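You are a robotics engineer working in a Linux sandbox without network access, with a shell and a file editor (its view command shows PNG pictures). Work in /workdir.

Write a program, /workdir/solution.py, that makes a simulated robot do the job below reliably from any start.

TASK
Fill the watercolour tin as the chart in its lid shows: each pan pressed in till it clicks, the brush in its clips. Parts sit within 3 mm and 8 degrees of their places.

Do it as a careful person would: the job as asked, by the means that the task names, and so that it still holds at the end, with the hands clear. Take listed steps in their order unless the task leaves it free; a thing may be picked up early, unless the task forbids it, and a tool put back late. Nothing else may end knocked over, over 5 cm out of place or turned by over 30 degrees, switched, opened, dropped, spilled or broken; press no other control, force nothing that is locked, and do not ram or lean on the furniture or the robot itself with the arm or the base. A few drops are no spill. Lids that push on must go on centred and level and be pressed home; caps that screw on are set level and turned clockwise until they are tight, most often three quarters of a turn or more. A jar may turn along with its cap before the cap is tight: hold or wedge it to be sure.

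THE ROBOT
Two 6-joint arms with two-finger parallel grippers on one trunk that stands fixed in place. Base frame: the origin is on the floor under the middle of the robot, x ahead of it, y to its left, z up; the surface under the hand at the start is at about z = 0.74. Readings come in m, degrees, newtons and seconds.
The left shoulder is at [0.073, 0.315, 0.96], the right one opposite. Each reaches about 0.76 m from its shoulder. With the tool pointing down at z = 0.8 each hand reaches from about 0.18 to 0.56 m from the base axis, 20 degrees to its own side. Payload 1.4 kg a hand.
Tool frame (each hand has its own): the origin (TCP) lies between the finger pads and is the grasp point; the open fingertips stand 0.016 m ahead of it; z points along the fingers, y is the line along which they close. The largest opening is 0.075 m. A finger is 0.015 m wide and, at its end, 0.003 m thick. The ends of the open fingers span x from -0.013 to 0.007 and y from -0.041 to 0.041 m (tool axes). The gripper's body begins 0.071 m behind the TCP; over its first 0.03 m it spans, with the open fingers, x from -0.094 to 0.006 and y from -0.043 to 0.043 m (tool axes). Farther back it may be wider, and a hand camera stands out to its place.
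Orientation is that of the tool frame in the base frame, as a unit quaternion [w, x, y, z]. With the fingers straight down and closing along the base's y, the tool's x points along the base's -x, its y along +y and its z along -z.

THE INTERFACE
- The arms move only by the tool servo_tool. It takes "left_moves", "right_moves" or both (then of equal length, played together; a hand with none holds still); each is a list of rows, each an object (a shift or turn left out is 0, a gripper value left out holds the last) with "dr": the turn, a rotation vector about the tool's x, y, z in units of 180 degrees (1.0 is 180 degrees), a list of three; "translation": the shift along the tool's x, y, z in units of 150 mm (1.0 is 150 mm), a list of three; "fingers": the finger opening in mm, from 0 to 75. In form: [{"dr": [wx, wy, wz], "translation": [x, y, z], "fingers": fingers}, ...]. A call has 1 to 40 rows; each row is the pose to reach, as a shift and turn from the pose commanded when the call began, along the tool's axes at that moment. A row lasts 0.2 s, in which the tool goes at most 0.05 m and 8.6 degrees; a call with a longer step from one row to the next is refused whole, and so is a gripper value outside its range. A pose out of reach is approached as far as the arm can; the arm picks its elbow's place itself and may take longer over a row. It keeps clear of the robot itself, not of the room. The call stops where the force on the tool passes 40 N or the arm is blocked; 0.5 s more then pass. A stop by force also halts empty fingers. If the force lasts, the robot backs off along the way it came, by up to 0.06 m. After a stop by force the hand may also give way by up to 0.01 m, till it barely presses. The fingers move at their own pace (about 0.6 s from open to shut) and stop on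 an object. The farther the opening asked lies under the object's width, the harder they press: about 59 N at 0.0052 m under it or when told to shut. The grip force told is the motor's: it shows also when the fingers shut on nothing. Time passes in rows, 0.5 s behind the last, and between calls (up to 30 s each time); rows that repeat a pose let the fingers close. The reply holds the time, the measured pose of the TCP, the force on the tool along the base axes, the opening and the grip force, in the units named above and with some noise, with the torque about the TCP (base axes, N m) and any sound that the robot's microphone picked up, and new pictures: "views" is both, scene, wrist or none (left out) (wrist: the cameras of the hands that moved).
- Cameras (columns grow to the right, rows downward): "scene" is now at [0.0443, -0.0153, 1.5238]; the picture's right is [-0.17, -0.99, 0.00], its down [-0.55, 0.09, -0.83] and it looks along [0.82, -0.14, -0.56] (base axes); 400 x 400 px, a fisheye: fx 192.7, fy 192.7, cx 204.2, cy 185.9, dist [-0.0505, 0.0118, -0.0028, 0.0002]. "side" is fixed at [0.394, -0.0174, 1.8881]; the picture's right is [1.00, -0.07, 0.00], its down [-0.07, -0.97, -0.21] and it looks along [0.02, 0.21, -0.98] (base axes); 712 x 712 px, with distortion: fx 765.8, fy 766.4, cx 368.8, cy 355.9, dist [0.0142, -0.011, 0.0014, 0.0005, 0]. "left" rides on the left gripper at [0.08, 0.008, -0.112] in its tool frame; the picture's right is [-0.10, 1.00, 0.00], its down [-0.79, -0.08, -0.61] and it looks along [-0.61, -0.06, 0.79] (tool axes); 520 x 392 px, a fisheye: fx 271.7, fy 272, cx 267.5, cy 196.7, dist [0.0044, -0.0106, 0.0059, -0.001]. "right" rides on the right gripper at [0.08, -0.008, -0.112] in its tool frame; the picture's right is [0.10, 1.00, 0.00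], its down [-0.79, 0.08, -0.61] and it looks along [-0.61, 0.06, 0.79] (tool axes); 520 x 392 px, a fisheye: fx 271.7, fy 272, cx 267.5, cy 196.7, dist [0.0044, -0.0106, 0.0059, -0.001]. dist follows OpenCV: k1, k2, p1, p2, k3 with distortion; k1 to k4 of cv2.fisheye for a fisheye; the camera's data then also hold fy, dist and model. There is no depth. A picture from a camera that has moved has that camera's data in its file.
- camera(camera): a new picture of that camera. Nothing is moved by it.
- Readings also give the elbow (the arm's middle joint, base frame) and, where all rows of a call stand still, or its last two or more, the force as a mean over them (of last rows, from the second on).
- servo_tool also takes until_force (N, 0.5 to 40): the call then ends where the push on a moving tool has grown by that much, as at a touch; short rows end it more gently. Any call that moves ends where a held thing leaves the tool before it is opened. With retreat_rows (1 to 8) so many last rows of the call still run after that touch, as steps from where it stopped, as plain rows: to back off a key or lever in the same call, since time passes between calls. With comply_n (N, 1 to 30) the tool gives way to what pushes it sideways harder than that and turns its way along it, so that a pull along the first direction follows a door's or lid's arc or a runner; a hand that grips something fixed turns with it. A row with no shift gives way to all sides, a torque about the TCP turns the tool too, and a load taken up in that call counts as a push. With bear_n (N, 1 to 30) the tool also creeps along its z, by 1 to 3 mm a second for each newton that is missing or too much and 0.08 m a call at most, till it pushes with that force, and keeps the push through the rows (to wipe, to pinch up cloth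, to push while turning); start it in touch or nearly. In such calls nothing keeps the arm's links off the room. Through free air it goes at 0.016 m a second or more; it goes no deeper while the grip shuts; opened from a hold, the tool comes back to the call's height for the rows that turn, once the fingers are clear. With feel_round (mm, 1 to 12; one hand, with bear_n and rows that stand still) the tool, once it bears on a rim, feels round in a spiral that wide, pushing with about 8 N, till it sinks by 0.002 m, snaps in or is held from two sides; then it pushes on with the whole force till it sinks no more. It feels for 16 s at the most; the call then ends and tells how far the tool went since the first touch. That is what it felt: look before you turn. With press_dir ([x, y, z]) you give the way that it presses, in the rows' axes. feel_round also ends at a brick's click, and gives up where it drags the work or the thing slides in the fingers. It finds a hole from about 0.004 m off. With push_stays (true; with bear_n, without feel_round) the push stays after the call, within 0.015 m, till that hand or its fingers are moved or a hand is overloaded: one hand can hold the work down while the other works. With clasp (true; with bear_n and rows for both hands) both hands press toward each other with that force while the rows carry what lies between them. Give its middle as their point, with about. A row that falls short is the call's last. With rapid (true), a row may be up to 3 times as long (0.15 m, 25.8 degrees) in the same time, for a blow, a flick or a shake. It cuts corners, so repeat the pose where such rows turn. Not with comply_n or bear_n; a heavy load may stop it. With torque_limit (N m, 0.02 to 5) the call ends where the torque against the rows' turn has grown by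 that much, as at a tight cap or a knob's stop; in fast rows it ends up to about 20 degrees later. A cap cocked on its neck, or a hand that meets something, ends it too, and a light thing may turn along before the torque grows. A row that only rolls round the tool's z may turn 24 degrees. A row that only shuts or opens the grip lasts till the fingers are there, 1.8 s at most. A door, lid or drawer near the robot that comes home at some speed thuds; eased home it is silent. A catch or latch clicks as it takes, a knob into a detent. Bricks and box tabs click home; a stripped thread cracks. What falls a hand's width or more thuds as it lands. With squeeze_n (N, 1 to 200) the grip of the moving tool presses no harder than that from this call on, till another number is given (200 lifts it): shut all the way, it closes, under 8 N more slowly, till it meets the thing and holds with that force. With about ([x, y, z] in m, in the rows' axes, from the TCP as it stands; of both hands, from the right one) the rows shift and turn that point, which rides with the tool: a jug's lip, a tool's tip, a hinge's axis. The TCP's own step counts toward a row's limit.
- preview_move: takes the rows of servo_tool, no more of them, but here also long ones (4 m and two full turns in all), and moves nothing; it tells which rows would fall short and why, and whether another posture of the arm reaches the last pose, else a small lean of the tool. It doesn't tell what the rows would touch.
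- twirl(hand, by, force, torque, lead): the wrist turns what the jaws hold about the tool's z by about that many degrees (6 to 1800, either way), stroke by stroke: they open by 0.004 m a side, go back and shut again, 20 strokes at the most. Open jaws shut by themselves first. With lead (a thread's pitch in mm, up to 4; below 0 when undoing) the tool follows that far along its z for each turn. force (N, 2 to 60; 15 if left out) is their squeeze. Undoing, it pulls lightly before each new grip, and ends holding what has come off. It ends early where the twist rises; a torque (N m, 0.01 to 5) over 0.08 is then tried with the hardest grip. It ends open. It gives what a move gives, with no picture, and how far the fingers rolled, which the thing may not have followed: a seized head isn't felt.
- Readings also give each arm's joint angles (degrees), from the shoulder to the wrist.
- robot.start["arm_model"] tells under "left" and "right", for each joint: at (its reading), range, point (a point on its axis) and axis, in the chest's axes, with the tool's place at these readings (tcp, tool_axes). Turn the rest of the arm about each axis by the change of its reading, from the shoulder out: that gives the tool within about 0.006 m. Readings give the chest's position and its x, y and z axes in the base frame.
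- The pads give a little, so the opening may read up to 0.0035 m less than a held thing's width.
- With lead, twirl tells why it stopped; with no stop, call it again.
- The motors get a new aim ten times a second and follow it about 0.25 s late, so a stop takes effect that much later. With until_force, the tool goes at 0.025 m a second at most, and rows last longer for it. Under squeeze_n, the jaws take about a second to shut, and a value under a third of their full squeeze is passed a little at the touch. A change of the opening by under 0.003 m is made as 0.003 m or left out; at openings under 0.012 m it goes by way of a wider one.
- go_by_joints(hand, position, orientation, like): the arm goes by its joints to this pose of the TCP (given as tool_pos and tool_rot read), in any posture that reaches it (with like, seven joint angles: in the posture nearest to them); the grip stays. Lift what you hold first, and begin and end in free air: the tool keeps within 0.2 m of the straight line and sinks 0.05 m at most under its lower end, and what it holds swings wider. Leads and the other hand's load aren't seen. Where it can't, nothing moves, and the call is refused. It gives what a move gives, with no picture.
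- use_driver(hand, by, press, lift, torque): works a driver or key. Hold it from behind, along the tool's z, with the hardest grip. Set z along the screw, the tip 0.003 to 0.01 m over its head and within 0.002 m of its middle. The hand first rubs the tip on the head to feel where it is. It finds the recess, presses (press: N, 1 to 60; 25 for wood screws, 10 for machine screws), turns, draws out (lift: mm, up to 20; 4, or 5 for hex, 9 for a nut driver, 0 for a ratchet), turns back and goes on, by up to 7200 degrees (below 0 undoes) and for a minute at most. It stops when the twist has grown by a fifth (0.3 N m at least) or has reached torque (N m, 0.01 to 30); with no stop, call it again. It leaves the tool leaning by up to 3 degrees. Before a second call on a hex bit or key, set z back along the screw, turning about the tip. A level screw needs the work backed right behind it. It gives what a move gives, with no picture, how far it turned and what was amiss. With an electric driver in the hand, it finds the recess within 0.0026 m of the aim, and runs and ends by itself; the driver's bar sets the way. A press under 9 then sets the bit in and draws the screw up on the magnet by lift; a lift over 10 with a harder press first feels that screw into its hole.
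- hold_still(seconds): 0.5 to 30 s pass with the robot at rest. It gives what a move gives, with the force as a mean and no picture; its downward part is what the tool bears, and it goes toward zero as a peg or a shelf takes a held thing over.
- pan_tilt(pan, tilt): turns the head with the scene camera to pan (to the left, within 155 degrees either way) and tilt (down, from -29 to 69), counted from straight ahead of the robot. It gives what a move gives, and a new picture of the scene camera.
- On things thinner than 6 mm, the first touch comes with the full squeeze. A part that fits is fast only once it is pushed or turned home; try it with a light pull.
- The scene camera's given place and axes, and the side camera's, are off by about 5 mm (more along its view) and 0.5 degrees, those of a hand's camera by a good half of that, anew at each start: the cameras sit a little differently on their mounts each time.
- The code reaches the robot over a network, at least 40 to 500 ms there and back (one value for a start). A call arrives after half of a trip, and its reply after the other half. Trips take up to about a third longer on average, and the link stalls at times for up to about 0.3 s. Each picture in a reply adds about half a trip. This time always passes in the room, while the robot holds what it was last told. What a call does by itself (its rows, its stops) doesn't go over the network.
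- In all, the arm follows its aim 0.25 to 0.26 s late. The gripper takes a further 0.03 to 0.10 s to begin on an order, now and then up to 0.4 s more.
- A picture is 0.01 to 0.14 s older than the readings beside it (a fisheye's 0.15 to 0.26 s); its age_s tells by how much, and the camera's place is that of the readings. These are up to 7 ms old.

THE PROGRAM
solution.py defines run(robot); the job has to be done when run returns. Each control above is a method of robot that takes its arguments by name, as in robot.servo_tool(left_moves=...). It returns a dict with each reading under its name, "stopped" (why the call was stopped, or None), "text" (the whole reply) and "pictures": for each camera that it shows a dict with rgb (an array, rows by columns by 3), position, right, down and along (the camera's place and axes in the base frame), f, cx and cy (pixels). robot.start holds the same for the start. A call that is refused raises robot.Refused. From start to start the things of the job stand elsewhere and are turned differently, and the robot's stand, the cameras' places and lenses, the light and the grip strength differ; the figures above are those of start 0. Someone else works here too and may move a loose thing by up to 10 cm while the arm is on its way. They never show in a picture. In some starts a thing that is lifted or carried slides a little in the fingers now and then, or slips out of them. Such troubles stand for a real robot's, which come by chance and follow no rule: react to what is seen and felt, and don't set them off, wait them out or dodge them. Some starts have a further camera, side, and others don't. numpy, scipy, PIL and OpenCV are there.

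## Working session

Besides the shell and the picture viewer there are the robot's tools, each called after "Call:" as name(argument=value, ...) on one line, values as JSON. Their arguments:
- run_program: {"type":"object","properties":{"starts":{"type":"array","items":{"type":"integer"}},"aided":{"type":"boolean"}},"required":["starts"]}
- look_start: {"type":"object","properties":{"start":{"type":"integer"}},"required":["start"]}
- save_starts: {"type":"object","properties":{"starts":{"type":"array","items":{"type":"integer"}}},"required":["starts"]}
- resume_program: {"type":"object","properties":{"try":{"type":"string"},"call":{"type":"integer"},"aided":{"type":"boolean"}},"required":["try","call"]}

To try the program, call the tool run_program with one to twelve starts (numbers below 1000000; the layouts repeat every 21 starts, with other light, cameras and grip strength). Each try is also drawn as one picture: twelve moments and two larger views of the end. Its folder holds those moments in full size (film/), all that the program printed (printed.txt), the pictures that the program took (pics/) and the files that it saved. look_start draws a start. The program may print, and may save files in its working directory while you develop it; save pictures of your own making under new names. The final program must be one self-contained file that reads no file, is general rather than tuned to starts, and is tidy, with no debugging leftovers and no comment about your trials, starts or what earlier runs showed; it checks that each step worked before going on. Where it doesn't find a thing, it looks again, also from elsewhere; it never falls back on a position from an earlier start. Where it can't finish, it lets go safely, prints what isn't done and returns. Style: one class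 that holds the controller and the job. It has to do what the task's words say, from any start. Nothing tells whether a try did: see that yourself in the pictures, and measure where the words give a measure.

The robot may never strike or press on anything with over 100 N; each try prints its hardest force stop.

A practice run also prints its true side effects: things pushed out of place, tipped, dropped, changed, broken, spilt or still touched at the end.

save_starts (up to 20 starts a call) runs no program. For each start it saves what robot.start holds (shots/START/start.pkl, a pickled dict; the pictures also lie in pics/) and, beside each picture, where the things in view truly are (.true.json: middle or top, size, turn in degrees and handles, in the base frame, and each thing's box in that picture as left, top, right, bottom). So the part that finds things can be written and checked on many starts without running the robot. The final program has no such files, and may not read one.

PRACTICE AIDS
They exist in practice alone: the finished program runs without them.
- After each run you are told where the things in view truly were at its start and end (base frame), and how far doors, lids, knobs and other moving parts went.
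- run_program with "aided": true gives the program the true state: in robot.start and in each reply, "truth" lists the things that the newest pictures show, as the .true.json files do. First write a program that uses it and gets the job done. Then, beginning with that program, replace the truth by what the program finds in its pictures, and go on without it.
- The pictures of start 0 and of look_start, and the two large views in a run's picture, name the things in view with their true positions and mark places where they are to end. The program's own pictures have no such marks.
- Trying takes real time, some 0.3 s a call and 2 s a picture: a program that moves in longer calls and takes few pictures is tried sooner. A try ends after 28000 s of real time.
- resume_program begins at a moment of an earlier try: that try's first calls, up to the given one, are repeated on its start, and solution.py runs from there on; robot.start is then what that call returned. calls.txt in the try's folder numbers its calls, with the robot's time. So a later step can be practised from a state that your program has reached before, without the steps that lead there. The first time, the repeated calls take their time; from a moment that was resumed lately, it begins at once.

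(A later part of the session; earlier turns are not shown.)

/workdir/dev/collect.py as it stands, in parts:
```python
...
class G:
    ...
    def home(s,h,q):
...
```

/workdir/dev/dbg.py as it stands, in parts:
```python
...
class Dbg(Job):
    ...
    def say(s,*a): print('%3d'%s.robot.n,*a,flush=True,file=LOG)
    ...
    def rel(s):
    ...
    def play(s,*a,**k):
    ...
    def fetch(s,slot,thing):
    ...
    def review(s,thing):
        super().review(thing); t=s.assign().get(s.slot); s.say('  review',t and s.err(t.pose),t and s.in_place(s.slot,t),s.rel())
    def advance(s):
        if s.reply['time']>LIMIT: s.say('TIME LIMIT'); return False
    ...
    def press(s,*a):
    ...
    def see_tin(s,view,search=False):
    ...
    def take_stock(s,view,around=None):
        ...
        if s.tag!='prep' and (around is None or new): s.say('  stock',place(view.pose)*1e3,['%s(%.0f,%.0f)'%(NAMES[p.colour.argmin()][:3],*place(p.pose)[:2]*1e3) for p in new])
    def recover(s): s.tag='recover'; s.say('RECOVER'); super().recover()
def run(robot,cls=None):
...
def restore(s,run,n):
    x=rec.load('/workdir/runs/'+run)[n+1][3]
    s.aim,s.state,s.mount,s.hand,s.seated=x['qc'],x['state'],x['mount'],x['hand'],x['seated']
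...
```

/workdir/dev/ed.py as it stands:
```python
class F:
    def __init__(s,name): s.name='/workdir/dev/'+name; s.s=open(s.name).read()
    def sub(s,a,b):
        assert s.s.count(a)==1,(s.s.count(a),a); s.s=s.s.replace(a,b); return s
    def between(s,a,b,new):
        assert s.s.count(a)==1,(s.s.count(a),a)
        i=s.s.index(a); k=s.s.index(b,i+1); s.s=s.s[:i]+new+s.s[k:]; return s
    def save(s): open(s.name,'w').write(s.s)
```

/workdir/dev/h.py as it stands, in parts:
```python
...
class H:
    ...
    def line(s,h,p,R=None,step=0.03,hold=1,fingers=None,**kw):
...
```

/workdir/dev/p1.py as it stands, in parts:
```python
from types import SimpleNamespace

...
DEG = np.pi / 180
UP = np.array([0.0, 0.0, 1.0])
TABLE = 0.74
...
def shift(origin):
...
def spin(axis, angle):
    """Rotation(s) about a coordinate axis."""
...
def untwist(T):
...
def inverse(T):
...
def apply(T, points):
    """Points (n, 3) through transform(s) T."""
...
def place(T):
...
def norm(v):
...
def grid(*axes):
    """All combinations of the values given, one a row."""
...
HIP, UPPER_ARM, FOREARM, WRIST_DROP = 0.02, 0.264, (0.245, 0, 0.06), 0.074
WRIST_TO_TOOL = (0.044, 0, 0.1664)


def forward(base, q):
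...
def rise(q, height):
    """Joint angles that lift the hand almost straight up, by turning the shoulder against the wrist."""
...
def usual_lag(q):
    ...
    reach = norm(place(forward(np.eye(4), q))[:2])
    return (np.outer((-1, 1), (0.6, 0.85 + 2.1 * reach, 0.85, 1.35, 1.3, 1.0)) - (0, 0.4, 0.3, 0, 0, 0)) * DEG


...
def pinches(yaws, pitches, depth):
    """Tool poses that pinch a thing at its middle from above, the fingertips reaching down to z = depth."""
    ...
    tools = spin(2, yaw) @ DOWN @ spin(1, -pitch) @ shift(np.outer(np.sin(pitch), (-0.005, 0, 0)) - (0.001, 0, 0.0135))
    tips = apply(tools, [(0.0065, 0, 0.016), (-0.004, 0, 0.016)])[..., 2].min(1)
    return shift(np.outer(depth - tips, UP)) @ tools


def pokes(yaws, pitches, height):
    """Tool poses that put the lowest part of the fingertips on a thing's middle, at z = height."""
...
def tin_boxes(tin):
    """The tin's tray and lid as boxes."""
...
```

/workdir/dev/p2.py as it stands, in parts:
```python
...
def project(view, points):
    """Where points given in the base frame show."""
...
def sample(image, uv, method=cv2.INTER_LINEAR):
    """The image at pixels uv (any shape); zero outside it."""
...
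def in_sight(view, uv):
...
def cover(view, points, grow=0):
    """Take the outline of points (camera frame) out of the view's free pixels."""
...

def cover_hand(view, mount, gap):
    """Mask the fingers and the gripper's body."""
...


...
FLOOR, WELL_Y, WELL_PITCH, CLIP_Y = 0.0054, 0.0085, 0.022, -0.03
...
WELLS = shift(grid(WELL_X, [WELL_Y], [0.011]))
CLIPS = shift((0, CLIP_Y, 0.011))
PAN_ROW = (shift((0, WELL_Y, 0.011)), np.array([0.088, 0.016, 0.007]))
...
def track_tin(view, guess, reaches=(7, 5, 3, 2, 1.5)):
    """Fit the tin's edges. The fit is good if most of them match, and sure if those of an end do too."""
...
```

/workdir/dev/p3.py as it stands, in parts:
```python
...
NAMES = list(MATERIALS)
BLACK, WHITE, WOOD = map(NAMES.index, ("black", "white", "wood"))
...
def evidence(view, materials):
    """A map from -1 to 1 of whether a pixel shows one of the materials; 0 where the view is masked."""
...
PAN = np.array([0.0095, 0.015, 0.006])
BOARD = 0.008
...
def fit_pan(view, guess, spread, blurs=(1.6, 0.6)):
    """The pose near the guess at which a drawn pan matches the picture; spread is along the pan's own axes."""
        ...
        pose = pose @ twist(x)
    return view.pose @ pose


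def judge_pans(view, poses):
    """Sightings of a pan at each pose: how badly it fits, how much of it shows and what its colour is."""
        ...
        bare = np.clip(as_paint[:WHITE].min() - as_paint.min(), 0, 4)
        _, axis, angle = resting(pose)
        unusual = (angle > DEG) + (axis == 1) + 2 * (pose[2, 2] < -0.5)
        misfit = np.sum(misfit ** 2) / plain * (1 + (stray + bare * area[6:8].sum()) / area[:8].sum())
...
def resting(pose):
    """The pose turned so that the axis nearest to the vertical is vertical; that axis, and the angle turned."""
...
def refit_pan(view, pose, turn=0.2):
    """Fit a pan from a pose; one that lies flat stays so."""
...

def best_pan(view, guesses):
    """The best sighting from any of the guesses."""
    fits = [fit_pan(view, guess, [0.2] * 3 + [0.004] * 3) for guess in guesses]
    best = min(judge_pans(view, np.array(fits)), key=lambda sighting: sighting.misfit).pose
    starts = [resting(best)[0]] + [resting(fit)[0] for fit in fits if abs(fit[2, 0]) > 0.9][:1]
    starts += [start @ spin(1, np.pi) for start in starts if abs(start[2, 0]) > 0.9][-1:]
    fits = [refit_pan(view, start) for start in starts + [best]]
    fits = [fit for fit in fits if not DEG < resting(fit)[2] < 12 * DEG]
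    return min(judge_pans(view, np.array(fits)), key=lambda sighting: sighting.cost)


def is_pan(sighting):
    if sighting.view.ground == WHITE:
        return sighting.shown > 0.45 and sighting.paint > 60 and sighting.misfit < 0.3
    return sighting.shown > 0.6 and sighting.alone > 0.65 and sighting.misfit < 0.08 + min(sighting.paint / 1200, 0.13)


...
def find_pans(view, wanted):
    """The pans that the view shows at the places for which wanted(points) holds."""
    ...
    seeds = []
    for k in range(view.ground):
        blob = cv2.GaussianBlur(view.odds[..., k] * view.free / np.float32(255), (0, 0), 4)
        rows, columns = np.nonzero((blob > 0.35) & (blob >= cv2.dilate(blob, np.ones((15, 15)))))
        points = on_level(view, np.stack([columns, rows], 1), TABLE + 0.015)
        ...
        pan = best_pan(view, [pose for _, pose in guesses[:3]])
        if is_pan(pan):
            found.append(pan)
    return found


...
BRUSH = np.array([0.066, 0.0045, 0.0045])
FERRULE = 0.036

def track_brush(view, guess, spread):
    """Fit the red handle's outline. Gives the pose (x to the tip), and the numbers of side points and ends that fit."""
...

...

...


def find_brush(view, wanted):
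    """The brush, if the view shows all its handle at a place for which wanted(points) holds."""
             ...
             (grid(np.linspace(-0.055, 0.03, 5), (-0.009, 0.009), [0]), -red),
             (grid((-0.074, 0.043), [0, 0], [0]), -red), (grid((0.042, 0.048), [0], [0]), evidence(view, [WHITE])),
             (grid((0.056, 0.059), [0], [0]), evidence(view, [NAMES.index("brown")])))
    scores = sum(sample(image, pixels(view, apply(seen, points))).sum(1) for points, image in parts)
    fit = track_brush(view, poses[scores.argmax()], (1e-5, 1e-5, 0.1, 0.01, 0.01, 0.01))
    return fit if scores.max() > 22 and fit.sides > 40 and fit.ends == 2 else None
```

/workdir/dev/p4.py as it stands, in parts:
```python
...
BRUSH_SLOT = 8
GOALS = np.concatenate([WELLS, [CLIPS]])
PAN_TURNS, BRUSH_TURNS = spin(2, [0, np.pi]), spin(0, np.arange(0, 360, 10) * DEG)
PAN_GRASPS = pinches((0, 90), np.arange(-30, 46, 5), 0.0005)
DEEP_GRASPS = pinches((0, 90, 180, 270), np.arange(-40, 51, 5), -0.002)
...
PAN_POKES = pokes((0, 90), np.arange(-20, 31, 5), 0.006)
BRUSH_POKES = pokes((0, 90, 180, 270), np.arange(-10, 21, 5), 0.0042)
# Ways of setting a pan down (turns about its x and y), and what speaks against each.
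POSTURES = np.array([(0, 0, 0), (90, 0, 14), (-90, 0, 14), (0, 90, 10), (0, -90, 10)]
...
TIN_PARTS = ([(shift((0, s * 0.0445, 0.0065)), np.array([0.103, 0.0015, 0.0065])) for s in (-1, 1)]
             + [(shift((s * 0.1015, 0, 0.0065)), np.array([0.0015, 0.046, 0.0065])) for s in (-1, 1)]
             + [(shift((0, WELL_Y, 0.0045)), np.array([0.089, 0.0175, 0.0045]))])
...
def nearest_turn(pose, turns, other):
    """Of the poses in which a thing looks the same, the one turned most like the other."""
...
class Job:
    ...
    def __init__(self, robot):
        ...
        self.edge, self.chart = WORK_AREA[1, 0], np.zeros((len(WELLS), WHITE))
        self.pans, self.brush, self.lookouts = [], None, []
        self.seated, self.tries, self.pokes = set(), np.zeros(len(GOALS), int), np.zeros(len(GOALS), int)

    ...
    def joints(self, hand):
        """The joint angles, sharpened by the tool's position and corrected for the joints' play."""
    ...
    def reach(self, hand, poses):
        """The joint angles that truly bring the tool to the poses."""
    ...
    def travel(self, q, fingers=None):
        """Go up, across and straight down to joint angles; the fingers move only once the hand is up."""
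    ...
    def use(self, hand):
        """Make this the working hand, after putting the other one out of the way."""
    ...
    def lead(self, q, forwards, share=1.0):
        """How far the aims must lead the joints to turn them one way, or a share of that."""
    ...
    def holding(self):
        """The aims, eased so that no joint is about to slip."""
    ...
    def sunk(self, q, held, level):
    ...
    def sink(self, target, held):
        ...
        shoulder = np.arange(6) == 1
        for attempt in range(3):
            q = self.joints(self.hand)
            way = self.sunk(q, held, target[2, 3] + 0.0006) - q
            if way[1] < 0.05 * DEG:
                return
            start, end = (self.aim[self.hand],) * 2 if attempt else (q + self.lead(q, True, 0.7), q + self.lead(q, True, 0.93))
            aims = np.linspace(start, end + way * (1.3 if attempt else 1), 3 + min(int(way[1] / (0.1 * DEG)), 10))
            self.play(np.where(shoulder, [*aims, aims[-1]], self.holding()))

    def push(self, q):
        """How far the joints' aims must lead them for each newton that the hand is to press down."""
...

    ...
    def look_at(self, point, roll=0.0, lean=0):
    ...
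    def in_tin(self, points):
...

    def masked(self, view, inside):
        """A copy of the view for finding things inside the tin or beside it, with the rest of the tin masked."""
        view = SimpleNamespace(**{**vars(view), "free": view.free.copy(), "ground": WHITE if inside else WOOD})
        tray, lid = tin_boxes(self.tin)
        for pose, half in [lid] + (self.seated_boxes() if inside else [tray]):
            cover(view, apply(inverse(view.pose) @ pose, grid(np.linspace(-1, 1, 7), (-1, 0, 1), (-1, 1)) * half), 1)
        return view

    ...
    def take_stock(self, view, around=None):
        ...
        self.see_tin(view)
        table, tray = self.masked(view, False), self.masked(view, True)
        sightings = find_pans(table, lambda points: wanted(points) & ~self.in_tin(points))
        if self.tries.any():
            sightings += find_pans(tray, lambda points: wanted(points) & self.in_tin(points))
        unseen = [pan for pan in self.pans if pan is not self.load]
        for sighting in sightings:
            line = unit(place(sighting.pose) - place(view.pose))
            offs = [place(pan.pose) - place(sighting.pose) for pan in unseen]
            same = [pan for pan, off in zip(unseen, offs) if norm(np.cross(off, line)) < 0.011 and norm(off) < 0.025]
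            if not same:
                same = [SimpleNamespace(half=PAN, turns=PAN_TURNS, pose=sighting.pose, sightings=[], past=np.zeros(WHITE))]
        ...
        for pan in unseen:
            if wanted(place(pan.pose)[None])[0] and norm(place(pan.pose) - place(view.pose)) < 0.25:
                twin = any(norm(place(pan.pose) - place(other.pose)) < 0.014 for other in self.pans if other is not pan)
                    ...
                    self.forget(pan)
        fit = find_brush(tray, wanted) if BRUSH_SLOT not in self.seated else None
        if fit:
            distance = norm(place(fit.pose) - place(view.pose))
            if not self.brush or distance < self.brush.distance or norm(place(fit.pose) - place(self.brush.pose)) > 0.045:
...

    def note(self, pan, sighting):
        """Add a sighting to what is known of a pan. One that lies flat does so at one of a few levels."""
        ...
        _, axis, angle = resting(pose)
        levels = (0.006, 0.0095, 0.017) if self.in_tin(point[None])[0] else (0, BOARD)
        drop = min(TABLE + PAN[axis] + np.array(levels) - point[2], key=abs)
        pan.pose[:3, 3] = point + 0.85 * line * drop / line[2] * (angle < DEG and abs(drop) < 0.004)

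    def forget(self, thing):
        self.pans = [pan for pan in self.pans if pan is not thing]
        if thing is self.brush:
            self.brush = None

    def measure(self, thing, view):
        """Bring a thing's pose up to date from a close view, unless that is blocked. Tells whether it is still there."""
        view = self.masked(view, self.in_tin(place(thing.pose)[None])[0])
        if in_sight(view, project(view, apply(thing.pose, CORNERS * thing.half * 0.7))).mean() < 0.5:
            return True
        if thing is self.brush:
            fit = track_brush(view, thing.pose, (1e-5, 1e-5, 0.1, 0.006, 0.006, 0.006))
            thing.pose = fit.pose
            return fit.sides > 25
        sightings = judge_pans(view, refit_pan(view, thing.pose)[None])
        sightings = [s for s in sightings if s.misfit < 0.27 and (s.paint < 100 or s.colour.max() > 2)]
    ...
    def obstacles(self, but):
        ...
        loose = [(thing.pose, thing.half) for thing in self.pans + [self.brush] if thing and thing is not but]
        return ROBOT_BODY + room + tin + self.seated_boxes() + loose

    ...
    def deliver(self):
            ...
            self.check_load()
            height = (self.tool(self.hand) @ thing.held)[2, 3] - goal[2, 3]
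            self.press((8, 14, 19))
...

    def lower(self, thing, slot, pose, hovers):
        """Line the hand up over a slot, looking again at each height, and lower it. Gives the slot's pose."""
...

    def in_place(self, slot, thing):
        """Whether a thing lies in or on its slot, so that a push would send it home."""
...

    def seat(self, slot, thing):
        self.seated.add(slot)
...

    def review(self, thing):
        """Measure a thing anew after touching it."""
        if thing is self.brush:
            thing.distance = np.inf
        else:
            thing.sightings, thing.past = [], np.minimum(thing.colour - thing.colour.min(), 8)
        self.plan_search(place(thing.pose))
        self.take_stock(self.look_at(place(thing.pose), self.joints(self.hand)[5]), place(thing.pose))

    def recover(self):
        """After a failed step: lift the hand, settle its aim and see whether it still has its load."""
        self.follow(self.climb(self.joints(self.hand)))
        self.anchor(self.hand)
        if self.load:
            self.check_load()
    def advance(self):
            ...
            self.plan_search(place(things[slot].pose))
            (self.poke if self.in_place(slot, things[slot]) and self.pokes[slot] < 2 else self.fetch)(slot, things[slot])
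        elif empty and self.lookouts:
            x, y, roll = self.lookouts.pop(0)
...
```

View /workdir/dev/m1.png

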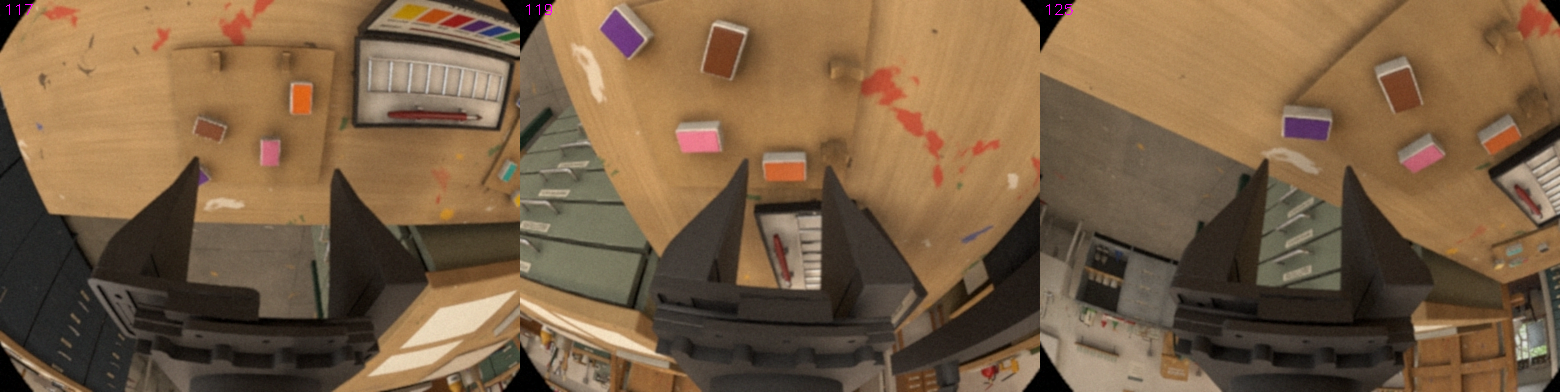

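```bash
cd /workdir/dev; python - <<'E'
from ed import F
f=F('p2.py').sub("CLIPS = shift((0, CLIP_Y, 0.011))","CLIPS = shift((0, CLIP_Y, 0.012))").save()
f=F('p1.py').sub("(0.6, 0.85 + 2.1 * reach, 0.85, 1.35, 1.3, 1.0)) - (0, 0.4, 0.3, 0, 0, 0))","(0.6, 0.9 + 2.1 * reach, 0.85, 1.35, 1.3, 1.0)) - (0, 0.35, 0.3, 0, 0, 0))").save()
f=F('p3.py')
f.sub('''        if is_pan(pan):
''','''        if is_pan(pan) and all(norm(place(pan.pose) - place(other.pose)) > 0.012 for other in found):
''')
f.sub('''def is_pan(sighting):
''','''def is_pan(sighting):
    if abs(sighting.pose[2, 3] - TABLE - 0.014) > 0.022:
        return False
''')
f.sub('''(grid((0.042, 0.048), [0], [0]), evidence(view, [WHITE])),
             (grid((0.056, 0.059), [0], [0]), evidence(view, [NAMES.index("brown")])))''','''(grid((0.042, 0.048), [0], [0]), evidence(view, [WHITE])),
             (grid((0.055, 0.057, 0.059), [0], [0]), -evidence(view, [WHITE, WOOD])))''')
f.save()
f=F('p4.py')
f.sub("PAN_GRASPS = pinches((0, 90), np.arange(-30, 46, 5), 0.0005)","PAN_GRASPS = pinches((0, 90), np.arange(-30, 46, 5), 0.001)")
f.sub("BRUSH_POKES = pokes((0, 90, 180, 270), np.arange(-10, 21, 5), 0.0042)\n","")
f.sub("PAN_TURNS, BRUSH_TURNS = spin(2, [0, np.pi]), spin(0, np.arange(0, 360, 10) * DEG)","PAN_TURNS, BRUSH_TURNS = spin(2, [0, np.pi]), spin(0, [0.0])")
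f.between('''        for attempt in range(3):
            q = self.joints(self.hand)
            way =''','''    def push''','''        for attempt in range(3):
            q, aim = self.joints(self.hand), self.aim[self.hand]
            way = self.sunk(q, held, target[2, 3] + 0.0005) - q
            if way[1] < (0.17 if attempt else 0.08) * DEG:
                return
            start, end = aim if attempt else q + self.lead(q, True, 0.7), q + way + self.lead(q, True)
            aims = np.linspace(start, np.maximum(end, start + 0.17 * DEG), 3 + min(int(way[1] / (0.1 * DEG)), 10))
            self.play(np.where(shoulder, [*aims, aims[-1]], self.holding()))

''')
f.sub("self.pans, self.brush, self.lookouts = [], None, []","self.pans, self.brush, self.rests, self.lookouts = [], None, [], []")
f.sub("for pose, half in [lid] + (self.seated_boxes() if inside else [tray]):","for pose, half in [lid] + (self.seated_boxes() if inside else [tray]):")
f.between('''        table, tray = self.masked(view, False), self.masked(view, True)''','''        unseen = [pan for pan in self.pans if''','''        table, tray = self.masked(view, False), self.masked(view, True)
        fit = find_brush(tray, wanted) if BRUSH_SLOT not in self.seated else None
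        if fit:
            self.note_brush(fit.pose, norm(place(fit.pose) - place(view.pose)))
        sightings = find_pans(table, lambda points: wanted(points) & ~self.in_tin(points))
        if self.tries.any():
            walls = [(self.tin @ pose, half) for pose, half in TIN_PARTS[:4]]
            cover_boxes(tray, walls + ([(fit.pose, BRUSH)] if fit else []))
            sightings += find_pans(tray, lambda points: wanted(points) & self.in_tin(points))
''')
f.sub("norm(place(pan.pose) - place(view.pose)) < 0.25:","norm(place(pan.pose) - place(view.pose)) < 0.31:")
f.between('''        fit = find_brush(tray, wanted) if BRUSH_SLOT not in self.seated else None
        if fit:
            distance''','''    def note(self''','''
    def note_brush(self, pose, distance):
        """Keep the closest sighting of the brush, and where the rests are if it lies on them."""
        if not self.brush or distance < self.brush.distance or norm(place(pose) - place(self.brush.pose)) > 0.02:
            self.brush = SimpleNamespace(half=BRUSH, turns=BRUSH_TURNS, pose=pose, distance=distance)
            if not self.tries[BRUSH_SLOT] and pose[2, 3] > TABLE + 0.016:
                self.rests = [(pose @ shift((x, 0, -0.01)), np.array([0.004, 0.009, 0.01])) for x in (-0.033, 0.033)]

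''')
f.between('''        for pose, half in [lid] + (self''','''        return view

    def seated_boxes''','''        cover_boxes(view, [lid] + (self.seated_boxes() if inside else [tray]))
''')
f.sub("room + tin + self.seated_boxes() + loose","room + tin + self.seated_boxes() + self.rests + loose")
f.sub('''        levels = (0.006, 0.0095, 0.017) if self.in_tin(point[None])[0] else (0, BOARD)
''','''        levels = (0.006, 0.017) if self.in_tin(point[None])[0] else (0, BOARD)
''').sub("(angle < DEG and abs(drop) < 0.004)","(angle < DEG and abs(drop) < np.ptp(levels) / 2)")
f.between('''            height = (self.tool(self.hand) @ thing.held)''','''    def lower''','''            if thing is self.brush:
                self.press((6, 11))
                break
            height = (self.tool(self.hand) @ thing.held)[2, 3] - goal[2, 3]
            too_deep = apply(inverse(thing.held), FINGERTIP)[:, 2].min() < -0.001
            self.press((8,) if too_deep else (8, 14, 19))
            if self.clicks > clicks:
                self.seat(thing.slot, thing)
            if self.clicks > clicks or height < 0.002 or too_deep:
                break
        self.let_go()

''')
f.between('''    def in_place(self''','''    def seat(self''','''    def in_well(self, slot, pan):
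        """Whether a pan lies in or on its well, so that a push would send it home."""
        off = untwist(inverse(nearest_turn(self.tin @ WELLS[slot], PAN_TURNS, pan.pose)) @ pan.pose)
        return norm(off[3:5]) < 0.004 and abs(off[5]) < 0.007 and norm(off[:3]) < 15 * DEG

    def in_clips(self, view):
        """Whether the view shows the brush in its clips, centred and the right way round."""
        tin = self.see_tin(view)
        if tin is None:
            return False
        fit = track_brush(self.masked(view, False, False), tin @ CLIPS, (1e-5, 1e-5, 0.03, 0.01, 0.003, 0.0002))
        return fit.sides > 35 and fit.ends == 2 and norm(place(fit.pose) - place(tin @ CLIPS)) < 0.002

    def poke(self, slot, pan):
        """Press a pan that lies in its well home with the fingertips."""
        self.pokes[slot] += 1
        poses = self.tin @ WELLS[slot] @ PAN_TURNS
        costs = np.array([self.rate(hand, pan, poses, PAN_POKES, 2.0 * (hand != self.hand), True) for hand in self.base])
        which, turn, tool = np.unravel_index(costs.argmin(), costs.shape)
        if not np.isfinite(costs.min()):
            raise RuntimeError("there is no way to press the pan home")
        self.use(list(self.base)[which])
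        pan.held, clicks = inverse(PAN_POKES[tool]), self.clicks
        self.travel(rise(self.reach(self.hand, poses[turn] @ PAN_POKES[tool]), 0.03), 0.012)
        self.lower(pan, slot, poses[turn], ((0.012, 0.002), (0.008, 0.0012)))
        self.press((8, 14, 19, 24))
        if self.clicks > clicks:
            self.seat(slot, pan)
        else:
            self.review(pan)

''')
f.between('''    def review(self''','''    def recover''','''    def review(self, thing):
        """Measure a thing anew after touching it."""
        self.plan_search(place(thing.pose))
        if thing is self.brush:
            thing.distance = np.inf
        else:
            thing.sightings, thing.past = [], np.minimum(thing.colour - thing.colour.min(), 8)
        view = self.look_at(place(thing.pose), self.joints(self.hand)[5])
        if thing is self.brush and self.in_clips(view):
            self.seat(BRUSH_SLOT, thing)
        else:
            self.take_stock(view, place(thing.pose))

''')
f.sub('''            (self.poke if self.in_place(slot, things[slot]) and self.pokes[slot] < 2 else self.fetch)(slot, things[slot])
''','''            if slot != BRUSH_SLOT and self.in_well(slot, things[slot]) and self.pokes[slot] < 2:
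                self.poke(slot, things[slot])
            else:
                self.fetch(slot, things[slot])
''')
f.sub('''    def masked(self, view, inside):
        """A copy of the view for finding things inside the tin or beside it, with the rest of the tin masked."""
        view = SimpleNamespace(**{**vars(view), "free": view.free.copy(), "ground": WHITE if inside else WOOD})
        tray, lid = tin_boxes(self.tin)
        cover_boxes(view, [lid] + (self.seated_boxes() if inside else [tray]))
''','''    def masked(self, view, inside):
        """A copy of the view for finding things inside the tin or beside it, with the rest of the tin masked."""
        view = SimpleNamespace(**{**vars(view), "free": view.free.copy(), "ground": WHITE if inside else WOOD})
        tray, lid = tin_boxes(self.tin)
        cover_boxes(view, [lid] + (self.seated_boxes() if inside else [tray]))
''').sub("track_brush(self.masked(view, False, False),","track_brush(view,")
f.save()
F('p2.py').sub('''def cover_hand(''','''def cover_boxes(view, boxes):
    """Mask boxes (pose in the base frame, half size)."""
    for pose, half in boxes:
        cover(view, apply(inverse(view.pose) @ pose, grid(*[np.linspace(-h, h, 2 + int(h / 0.02)) for h in half])), 1)


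def cover_hand(''').save()
F('p1.py').sub("    tips = apply(tools, [(0.0065, 0, 0.016), (-0.004, 0, 0.016)])[..., 2].min(1)","    tips = apply(tools, FINGERTIP)[..., 2].min(1)").sub("WRIST_TO_TOOL = (0.044, 0, 0.1664)\n","WRIST_TO_TOOL = (0.044, 0, 0.1664)\nFINGERTIP = np.array([(0.0065, 0, 0.016), (-0.004, 0, 0.016)])\n").save()
f=F('dbg.py').sub("t and s.in_place(s.slot,t)","t and s.slot<8 and s.in_well(s.slot,t)").sub("    def advance(s):","""    def in_clips(s,view):
        import p4; tb=p4.track_brush
        def spy(v,g,sp): f=tb(v,g,sp); s.say('  clips',f.sides,f.ends,place(inverse(g)@f.pose)*1e3,s.rel()); return f
        p4.track_brush=spy
        try: return super().in_clips(view)
        finally: p4.track_brush=tb
    def advance(s):""").save()
E
cat > t15.py <<'E'
from rl import *
import time
TP=[];FP=[];miss=[]
for run in sys.argv[1:]:
  for n,j,v,x,T in replay('/workdir/runs/'+run,lambda x:x['tag'] in('fetch','deliver','poke') and x['held'] is None):
    if n>900: break
    if norm(place(j.tin)-place(v.pose))>.34: continue
    j.see_tin(v); tray=j.masked(v,True)
    fit=find_brush(tray,lambda p:j.in_tin(p)); b=T[PN[8]]; inb=j.in_tin(np.array([b['centre']]))[0]
    if fit or inb: print(run,n,'brush',fit and (place(fit.pose)-b['centre'])*1e3,inb,j.in_clips(v))
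    cover_boxes(tray,[(j.tin@p,h) for p,h in TIN_PARTS[:4]]+([(fit.pose,BRUSH)] if fit else []))
    S=find_pans(tray,j.in_tin)
    loose={k:T[PN[k]] for k in range(8) if PN[k] in T and k not in j.seated and j.in_tin(np.array([T[PN[k]]['centre']]))[0]}
    for s in S:
        k=[k for k,t in loose.items() if norm(place(s.pose)-t['centre'])<.018]
        print(run,n,'TP' if k else 'FP',NAMES[s.colour.argmin()],'mis %.2f shown %.2f paint %d alone %.2f'%(s.misfit,s.shown,s.paint,s.alone),'tilt %d'%np.degrees(np.arccos(min(s.pose[2,2],1))),*([PN[k[0]][:5],loose[k[0]]['tilt'],(place(s.pose)-loose[k[0]]['centre'])*1e3] if k else [apply(inverse(j.tin),[place(s.pose)])[0]*1e3]))
        if k: del loose[k[0]]
    for k,t in loose.items():
        if in_sight(tray,project(v,np.array([t['centre']])))[0]: print(run,n,'MISS',PN[k],t['tilt'],'d %.2f'%norm(place(v.pose)-t['centre']))
E
python t15.py 023_start29 024_start30 024_start29 | cut -c5-140 | head -90
```

```text
start29 113 TP brown mis 0.10 shown 1.00 paint 434 alone 1.00 tilt 0 umber 15 [-6.7  4.2  6.5]
start29 113 MISS mauve pan 90 d 0.33
start29 279 TP brown mis 0.09 shown 1.02 paint 496 alone 1.00 tilt 0 umber 0 [ 0.4  0.4 -1.7]
start29 279 MISS mauve pan 90 d 0.28
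start29 281 TP brown mis 0.10 shown 1.02 paint 899 alone 1.00 tilt 0 umber 0 [ 0.1 -0.7 -2.9]
start29 281 MISS mauve pan 90 d 0.22
start29 286 TP brown mis 0.13 shown 1.02 paint 1192 alone 1.00 tilt 0 umber 0 [-1.7 -0.8  0.8]
start29 286 MISS mauve pan 90 d 0.20
start30 107 brush [  3.7 -29.3   0.9] True True
start30 109 brush [  4.4 -29.8   1.3] True True
start30 117 brush [  2.6 -32.5   4.8] True True
start30 119 brush None True False
start30 184 brush [ 0.5  1.8 -2.2] True True
start30 184 TP purple mis 0.07 shown 1.03 paint 503 alone 1.00 tilt 0 mauve 0 [-0.4  1.9 -5.1]
start30 188 brush None True False
start30 191 brush None True False
start30 214 brush None True False
start30 214 FP red mis 0.10 shown 1.00 paint 351 alone 0.65 tilt 48 [-19.2 -27.8   7.4]
start30 214 FP red mis 0.14 shown 1.00 paint 429 alone 0.84 tilt 44 [ 18.4 -25.   20. ]
start30 214 TP purple mis 0.11 shown 1.02 paint 609 alone 1.00 tilt 27 mauve 0 [-0.9  2.4  6. ]
start30 214 FP brown mis 0.07 shown 1.00 paint 565 alone 1.00 tilt 17 [ 47.1   8.9  29.3]
start30 214 MISS umber pan 0 d 0.26
start29 112 brush [-1.4  0.2 -0.2] True True
start29 114 brush [-1.6  0.4  1.1] True True
start29 116 brush [-1.4 -0.1  1.4] True True
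start29 129 brush [-1.5  0.   0.7] True True
start29 131 brush None True False
start29 133 brush None True False
start29 146 brush [-1.4 -0.1 -0.5] True True
start29 150 brush [ 1.  -0.9  0.1] True True
start29 152 brush None True True
start29 152 FP yellow mis 0.26 shown 1.03 paint 175 alone 0.90 tilt 89 [76.5 11.  -5.5]
start29 154 brush None True True
start29 272 TP red mis 0.10 shown 1.02 paint 479 alone 1.00 tilt 0 crims 0 [-1.2 -0.8 -0.4]
start29 305 TP red mis 0.11 shown 1.02 paint 536 alone 1.00 tilt 0 crims 0 [-2.3  0.1 -1.6]
start29 305 TP blue mis 0.12 shown 1.01 paint 581 alone 1.00 tilt 18 cobal 7 [-6.1 -1.4 12.2]
```

```bash
cd /workdir/dev; python - <<'E'
from ed import F
f=F('p3.py')
f.between('''def best_pan(''','''def is_pan''','''def best_pan(view, guesses):
    """The best sighting from any of the guesses; in the tin, a pan most likely sits in a well."""
    fits = [fit_pan(view, guess, [0.2] * 3 + [0.004] * 3) for guess in guesses]
    best = min(judge_pans(view, np.array(fits)), key=lambda sighting: sighting.misfit).pose
    starts = [resting(best)[0]] + [resting(fit)[0] for fit in fits if abs(fit[2, 0]) > 0.9][:1]
    starts += [start @ spin(1, np.pi) for start in starts if abs(start[2, 0]) > 0.9][-1:]
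    fits = [refit_pan(view, start) for start in starts + [best]]
    fits = [fit for fit in fits if not DEG < resting(fit)[2] < 12 * DEG]
    wells = sorted(view.wells, key=lambda well: norm(project(view, place(well)) - project(view, place(best))))[:1]
    sightings = judge_pans(view, np.array(fits + wells))
    sightings[-1].cost -= 0.45 * len(wells)
    return min(sightings, key=lambda sighting: sighting.cost)


''')
f.sub('''    for k in range(view.ground):
''','''    for k in view.sought:
''').sub("(blob > 0.35) & (blob","(blob > (0.35 if view.ground == WOOD or k == BLACK else 0.15)) & (blob")
f.sub("sighting.paint > 60 and sighting.misfit < 0.3","sighting.paint > 40 and sighting.misfit < 0.4")
f.sub('''    fit = track_brush(view, poses[scores.argmax()], (1e-5, 1e-5, 0.1, 0.01, 0.01, 0.01))
    return fit if scores.max() > 22 and fit.sides > 40 and fit.ends == 2 else None''','''    spread = (1e-5, 1e-5, 0.1, 0.01, 0.01, 0.01)
    ways = track_brush(view, poses[scores.argmax()], spread).pose @ [np.eye(4), shift((FERRULE - BRUSH[0], 0, 0)) @ spin(2, np.pi)]
    head = project(view, apply(ways, grid(np.linspace(0.04, 0.06, 11), (-0.007, 0, 0.007), [0]))).reshape(2, -1, 3, 2)
    colours = sample(view.rgb, head).astype(float)
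    contrast = (norm(colours - colours[:, :, 1:2])[..., ::2].min(2) * in_sight(view, head).all(2)).sum(1)
    fit = track_brush(view, ways[contrast.argmax()], spread)
    return fit if scores.max() > 20 and fit.sides > 40 and fit.ends == 2 and contrast.max() > 1.5 * contrast.min() else None''')
f.sub('''(grid((0.042, 0.048), [0], [0]), evidence(view, [WHITE])),
             (grid((0.055, 0.057, 0.059), [0], [0]), -evidence(view, [WHITE, WOOD])))''','''(grid((0.042, 0.048), [0], [0]), evidence(view, [WHITE])))''')
f.save()
f=F('p4.py')
f.between('''        view = SimpleNamespace(**{**vars(view)''','''        return view

    def seated_boxes''','''        view, (tray, lid) = copy(view), tin_boxes(self.tin)
        view.free, view.ground, view.sought, view.wells = view.free.copy(), WOOD, range(WOOD), []
        cover_boxes(view, [lid] + (self.seated_boxes() if inside else [tray]))
        if inside:
            empty = [slot for slot in range(len(WELLS)) if slot not in self.seated]
            view.ground, view.sought = WHITE, [self.colours()[slot] for slot in empty if self.tries[slot]]
            view.wells = shift(0.001 * UP) @ self.tin @ WELLS[empty]
''')
f.between('''        if self.tries.any():
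            walls''','''        unseen = [pan for pan in self.pans if''','''        cover_boxes(tray, [(self.tin @ pose, half) for pose, half in TIN_PARTS[:4]] + ([(self.brush.pose, BRUSH)] if self.brush else []))
        sightings += find_pans(tray, lambda points: wanted(points) & self.in_tin(points))
''')
f.between('''        _, axis, angle = resting(pose)
        levels''','''    def forget''','''        bottom = point[2] - np.abs(pose[2, :3]) @ PAN - TABLE
        level = min(0, BOARD, key=lambda level: abs(level - bottom))
        if self.in_tin(point[None])[0]:
            on_others = any(norm(place(other) - point) < 0.022 for other, _ in self.seated_boxes())
            level = np.clip(bottom, 0.006, 0.017 if on_others else 0.0095)
        elif bottom > 0 and (resting(pose)[2] > DEG or abs(level - bottom) > 0.004):
            level = bottom
        pan.pose[:3, 3] = point + 0.9 * line * (level - bottom) / line[2]

''')
f.save()
F('p1.py').sub("from types import","from copy import copy\nfrom types import").save()
F('t15.py').sub("j.see_tin(v); tray=j.masked(v,True)","j.see_tin(v); j.tries[:]=1; j.colours=lambda:np.arange(8); tray=j.masked(v,True)").sub("+([(fit.pose,BRUSH)] if fit else []))","+([(j.tin@CLIPS,BRUSH)] if inb else []))").sub("    for s in S:\n","    for s in S:\n        p=SimpleNamespace(sightings=[],pose=s.pose,past=0); j.note(p,s); s.pose=p.pose\n").sub("if fit or inb:","if fit:").save()
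E
python t15.py 023_start29 024_start30 024_start29 | cut -c5-140 | head -90
```

```text
start29 113 TP brown mis 0.11 shown 1.00 paint 434 alone 1.00 tilt 0 umber 15 [-6.1  2.   2.9]
start29 113 MISS mauve pan 90 d 0.33
start29 279 TP brown mis 0.13 shown 1.02 paint 503 alone 1.00 tilt 0 umber 0 [-0.7  0.3  0. ]
start29 279 MISS mauve pan 90 d 0.28
start29 281 TP brown mis 0.12 shown 1.02 paint 933 alone 1.00 tilt 0 umber 0 [-1.4  1.   0. ]
start29 281 MISS mauve pan 90 d 0.22
start29 286 TP brown mis 0.22 shown 1.02 paint 1185 alone 1.00 tilt 0 umber 0 [-1.6 -0.1  0. ]
start29 286 MISS mauve pan 90 d 0.20
start30 107 brush [ 0.2  1.  -1.3] True True
start30 109 brush [ 0.6  1.9 -3. ] True True
start30 117 brush [ 1.2  3.6 -2.9] True True
start30 184 brush [ 0.5  1.9 -2.3] True True
start30 184 TP purple mis 0.09 shown 1.03 paint 523 alone 1.00 tilt 0 mauve 0 [-0.3  1.2  0. ]
start30 214 TP purple mis 0.18 shown 1.06 paint 609 alone 1.00 tilt 0 mauve 0 [-0.5  0.5  0. ]
start30 214 TP brown mis 0.13 shown 1.03 paint 522 alone 1.00 tilt 0 umber 0 [-1.   1.1  0. ]
start29 112 brush [-1.4  0.2 -0.2] True True
start29 114 brush [-1.6  0.4  1.1] True True
start29 116 brush [-1.4 -0.1  1.4] True True
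start29 129 brush [-1.5  0.   0.6] True True
start29 146 brush [-1.3 -0.1 -0.5] True True
start29 150 brush [ 1.  -0.8  0.1] True True
start29 272 TP red mis 0.16 shown 1.02 paint 483 alone 1.00 tilt 0 crims 0 [-2.5 -0.9  0. ]
start29 305 TP red mis 0.16 shown 1.02 paint 543 alone 1.00 tilt 0 crims 0 [-3.1 -0.4  0. ]
start29 305 TP blue mis 0.14 shown 1.05 paint 544 alone 1.00 tilt 0 cobal 7 [-0.9 -0.7 -1. ]
```

```bash
cd /workdir/dev; cat > t16.py <<'E'
from rl import *
ims=[]
for n,j,v,x,T in replay('/workdir/runs/023_start29',lambda x:True):
    if n not in (108,113,279,281,286,83): continue
    j.see_tin(v); j.tries[:]=0; j.tries[3]=1; j.colours=lambda:np.arange(8); tray=j.masked(v,True)
    c=np.array([T[PN[3]]['centre']]); uv=project(v,c)[0]
    blob=cv2.GaussianBlur(v.odds[...,3]*tray.free/np.float32(255),(0,0),4)
    S=find_pans(tray,j.in_tin)
    print(n,T[PN[3]]['tilt'],apply(inverse(j.tin),c)*1e3,'blob %.2f'%cv2.getRectSubPix(blob,(30,30),tuple(map(float,uv))).max(),[(round(s.misfit,2),int(s.paint),(place(s.pose)-c[0])*1e3,s.pose[2,:3]) for s in S])
    im=cv2.resize(cv2.getRectSubPix(v.rgb,(80,80),tuple(map(float,uv))),None,fx=3,fy=3,interpolation=cv2.INTER_CUBIC); cv2.putText(im,str(n),(3,14),0,.5,(255,0,255),1); ims.append(im)
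    if n>=286: break
sheet(ims,6)
E
python t16.py; grep -v -E "settle|  load|  line|  meas|  plan" ../runs/024_start29/dbg.txt | cut -c1-130 | sed -n 5,200p | awk '$1>150'
```

```text
83 90 [[-10.2   7.4  14. ]] blob 0.05 []
108 90 [[-9.5  7.7 14. ]] blob 0.08 []
113 90 [[-8.6  2.7 14. ]] blob 0.58 []
279 90 [[-10.7   7.5  14. ]] blob 0.46 []
281 90 [[-10.9   6.5  14. ]] blob 0.79 []
286 90 [[-10.5   6.9  14. ]] blob 0.84 []
156   sink n1 [-0.  -0.3 -0.1] 
157   held [ 3.5 -0.  14.9] gap 0.0066
165   sink n3 [-1.1  1.   0.2] true [172.6 198.4  -7. ] yaw -11 tilt 6
169   review err [-0.4  0.1  0.5] tilt 0/34 False true [172.3 196.1  -7. ] yaw -11 tilt 34
169   left travel brush true [172.3 196.1  -7. ] yaw -11 tilt 34
169 FETCH gamboge pan t=398
171   stock [ 389.4  142.2 1001.8] ['yel(454,37)']
178   sink n2 [-0.4  0.3 -0.4] 
179   held [ 3.6 -0.  17.1] gap 0.0288
205   sink n3 [-0.5 -0.   1.6] true [ 0.1 -0.1  1. ] yaw 1 tilt 2
206    F [-1.9, 2.3, 10.1] press 0.7703 true [ 0.1 -0.1  1. ] yaw 1 tilt 2
207    heard snap
207    F [-5.1, 5.0, 17.6] press 0.7677 true [ 0.4 -1.   0. ] yaw 1 tilt 2
208    F [-4.2, 4.6, -1.2] press 0.7716 true [ 0.4 -1.   0. ] yaw 1 tilt 2
209   DONE gamboge pan true [ 0.4 -1.   0. ] yaw 1 tilt 0
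209 FETCH crimson pan t=505
212   stock [485.9 229.4 995.8] ['bla(450,201)']
219   sink n2 [1.8 0.4 1. ] 
220   held [ 3.1 -0.  18.1] gap 0.0177
225   no tin False
228   no tin False
232   no tin False
241   sink n3 [-0.1 -1.5  4.3] true [-0.6  3.2  5. ] yaw 1 tilt 3
242    F [-3.1, 3.5, 12.1] press 0.7729 true [-0.6  3.2  5. ] yaw 1 tilt 3
243    F [-0.8, 1.5, 18.3] press 0.7684 true [-0.3  2.2  2. ] yaw 0 tilt 7
244    F [0.4, -1.0, 23.0] press 0.7651 true [-0.3  2.2  2. ] yaw 0 tilt 8
245    F [-2.2, 2.3, 2.5] press 0.7713 true [-0.3  2.2  2. ] yaw 0 tilt 8
247   no tin False
250   no tin False
254   no tin False
264   sink n3 [-0.6  1.   0.7] true [0.3 3.5 4. ] yaw 0 tilt 12
265    F [-3.1, 3.5, 9.4] press 0.7698 true [0.3 3.5 3. ] yaw 0 tilt 12
266    F [-3.3, 1.3, 16.3] press 0.7685 true [0.3 3.5 3. ] yaw 0 tilt 12
267    F [-1.6, 2.5, 20.1] press 0.7676 true [0.3 3.5 3. ] yaw 0 tilt 12
268    F [-0.4, 0.8, 0.3] press 0.7776 true [-2.2 -1.6  9. ] yaw 0 tilt 11
272   stock [298.2 -29.7 984.6] ['bla(464,-50)']
272   review err [ 32.6 -18.8  -9.5] tilt 45/0 False true [ 0.7 -0.6  1. ] yaw 0 tilt 0
272   left crimson pan true [ 0.7 -0.6  1. ] yaw 0 tilt 0
272 FETCH cobalt pan t=662
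283   sink n2 [-0.1  0.7 -2.1] 
284   held [ 0.4 -0.  14.4] gap 0.018
297   sink n3 [-1.  -0.3  2. ] true [-0.   2.7  4. ] yaw 1 tilt 1
298    F [-0.8, -0.9, 13.5] press 0.7663 true [-0.   2.7  4. ] yaw 1 tilt 1
299    F [-2.2, -2.6, 17.8] press 0.7651 true [-0.   2.7  4. ] yaw 1 tilt 1
300    F [0.6, -2.2, 22.6] press 0.7641 true [-0.   2.7  4. ] yaw 1 tilt 2
301    F [-1.0, -1.7, 1.3] press 0.7685 true [-0.   2.7  4. ] yaw 1 tilt 2
305   stock [343.1 -39.2 996.9] ['bla(437,-149)']
305   review err [-6.2 -1.4 12.2] tilt 19/7 False true [0.3 1.7 2. ] yaw 0 tilt 7
305   left cobalt pan true [0.3 1.7 2. ] yaw 0 tilt 7
306 seated [0]
306 t=746 cpu 54
```

View /workdir/dev/m1.png

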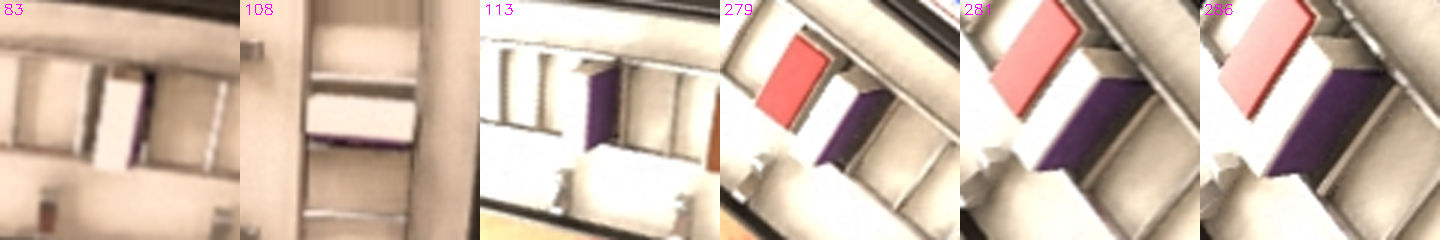

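```bash
cd /workdir/dev; cat > t17.py <<'E'
from rl import *
import p3
bp=p3.best_pan
def spy(view,g):
    s=bp(view,g); print('   guesses',[np.round(x[2,:3],1) for x in g],'-> mis %.2f shown %.2f paint %d'%(s.misfit,s.shown,s.paint),s.pose[2,:3],(place(s.pose)-c[0])*1e3); return s
p3.best_pan=spy
for n,j,v,x,T in replay('/workdir/runs/023_start29',lambda x:True):
    if n not in (113,279,281,286): continue
    j.see_tin(v); j.tries[:]=0; j.tries[3]=1; j.colours=lambda:np.arange(8); tray=j.masked(v,True)
    c=np.array([T[PN[3]]['centre']]); print(n); find_pans(tray,j.in_tin)
    P=j.tin@shift(apply(inverse(j.tin),c)[0])@spin(1,np.pi/2); s=judge_pans(tray,refit_pan(tray,P)[None])[0]; print('   true mis %.2f paint %d'%(s.misfit,s.paint),(place(s.pose)-c[0])*1e3)
    if n>=286: break
ims=[]
for n,j,v,x,T in replay('/workdir/runs/024_start29',lambda x:x['tag']=='deliver'):
    if n in (223,225,232):
        f=track_tin(v,j.tin); print(n,f.shown,f.count); ims.append(np.ascontiguousarray(v.rgb*(0.5+0.5*v.free[...,None])).astype(np.uint8))
sheet(ims,3)
E
python t17.py; awk '$1>=220 && $1<=241' ../runs/024_start29/dbg.txt | grep -v settle | cut -c1-130
```

```text
113
   guesses [array([-1. , -0.3,  0. ]), array([-1.,  0.,  0.]), array([-1. ,  0.3,  0. ])] -> mis 0.17 shown 1.04 paint 32 [-0.9  0.1  0.3] [-8.6  0.6 -7.7]
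   true mis 0.06 paint 261 [-10.2   0.7   1.7]
279
   guesses [array([-0.,  0., -1.]), array([-1. , -0.3,  0. ]), array([-1.,  0.,  0.])] -> mis 0.45 shown 1.04 paint 33 [-1. -0. -0.] [ 15.8  -6.7 -50.5]
   true mis 0.11 paint 220 [-1.8  1.5  1.3]
281
   guesses [array([-1. , -0.3,  0. ]), array([-1. ,  0.3,  0. ]), array([-1.,  0.,  0.])] -> mis 0.46 shown 1.04 paint 44 [-1.  0. -0.] [  7.5 -13.8 -58. ]
   guesses [array([-1.,  0.,  0.]), array([-1. , -0.3,  0. ]), array([-1. ,  0.3,  0. ])] -> mis 0.29 shown 1.04 paint 45 [-1.  0.  0.] [ 15.8 -15.3 -52.4]
   true mis 0.13 paint 584 [-8.6 10.3 13. ]
286
   guesses [array([-1. ,  0.3,  0. ]), array([-1. , -0.3,  0. ]), array([-1.,  0.,  0.])] -> mis 0.42 shown 1.04 paint 51 [-1.  0. -0.] [ 10.  -16.9 -53.7]
   guesses [array([-1.,  0.,  0.]), array([-1. ,  0.3,  0. ]), array([-1. , -0.3,  0. ])] -> mis 0.31 shown 1.04 paint 48 [-1.  0.  0.] [ 21.1 -23.  -55.9]
   true mis 0.14 paint 798 [-7.6 11.6 14.7]
223 116 100
225 111 57
232 43 25
220   held [ 3.1 -0.  18.1] gap 0.0177
220   plan left final 1.5 pitch 10 w 19 [-48.4  72.3 -53.6 -28.2   5.1  30.4]
223   load [ 3.3  0.  18.7] turn [-0.   2.1 -0. ] true [ 4.2  0.6 18.2] tilt 6/6
223   plan left final 1.4 pitch 12 w 19 [-49.   68.7 -46.7 -33.3   6.2  30.8]
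225   load [ 3.4  0.1 18.6] turn [ 0.  2. -0.] true [ 4.7  0.5 17.3] tilt 2/3
225   no tin False
227   line 16 n2 [ 1.3 -1.1] z 15.6 [-0.7  0.4  0.2]
228   load [ 3.4  0.1 18.6] turn [-0.   2.5  0. ] true [ 4.1  0.5 18.1] tilt 0/2
228   no tin False
231   line 8 n3 [ 0.6 -0.5] z 7.4 [-0.4  0.2  0.2]
232   load [ 1.7  0.  17.9] turn [-0.   3.1  0. ] true [ 4.3  0.7 17.9] tilt 0/2
232   no tin False
238   line 8 n6 [0.4 0.1] z 10.7 [-0.5  0.7  0.2]
241   sink n3 [-0.1 -1.5  4.3] true [-0.6  3.2  5. ] yaw 1 tilt 3
```

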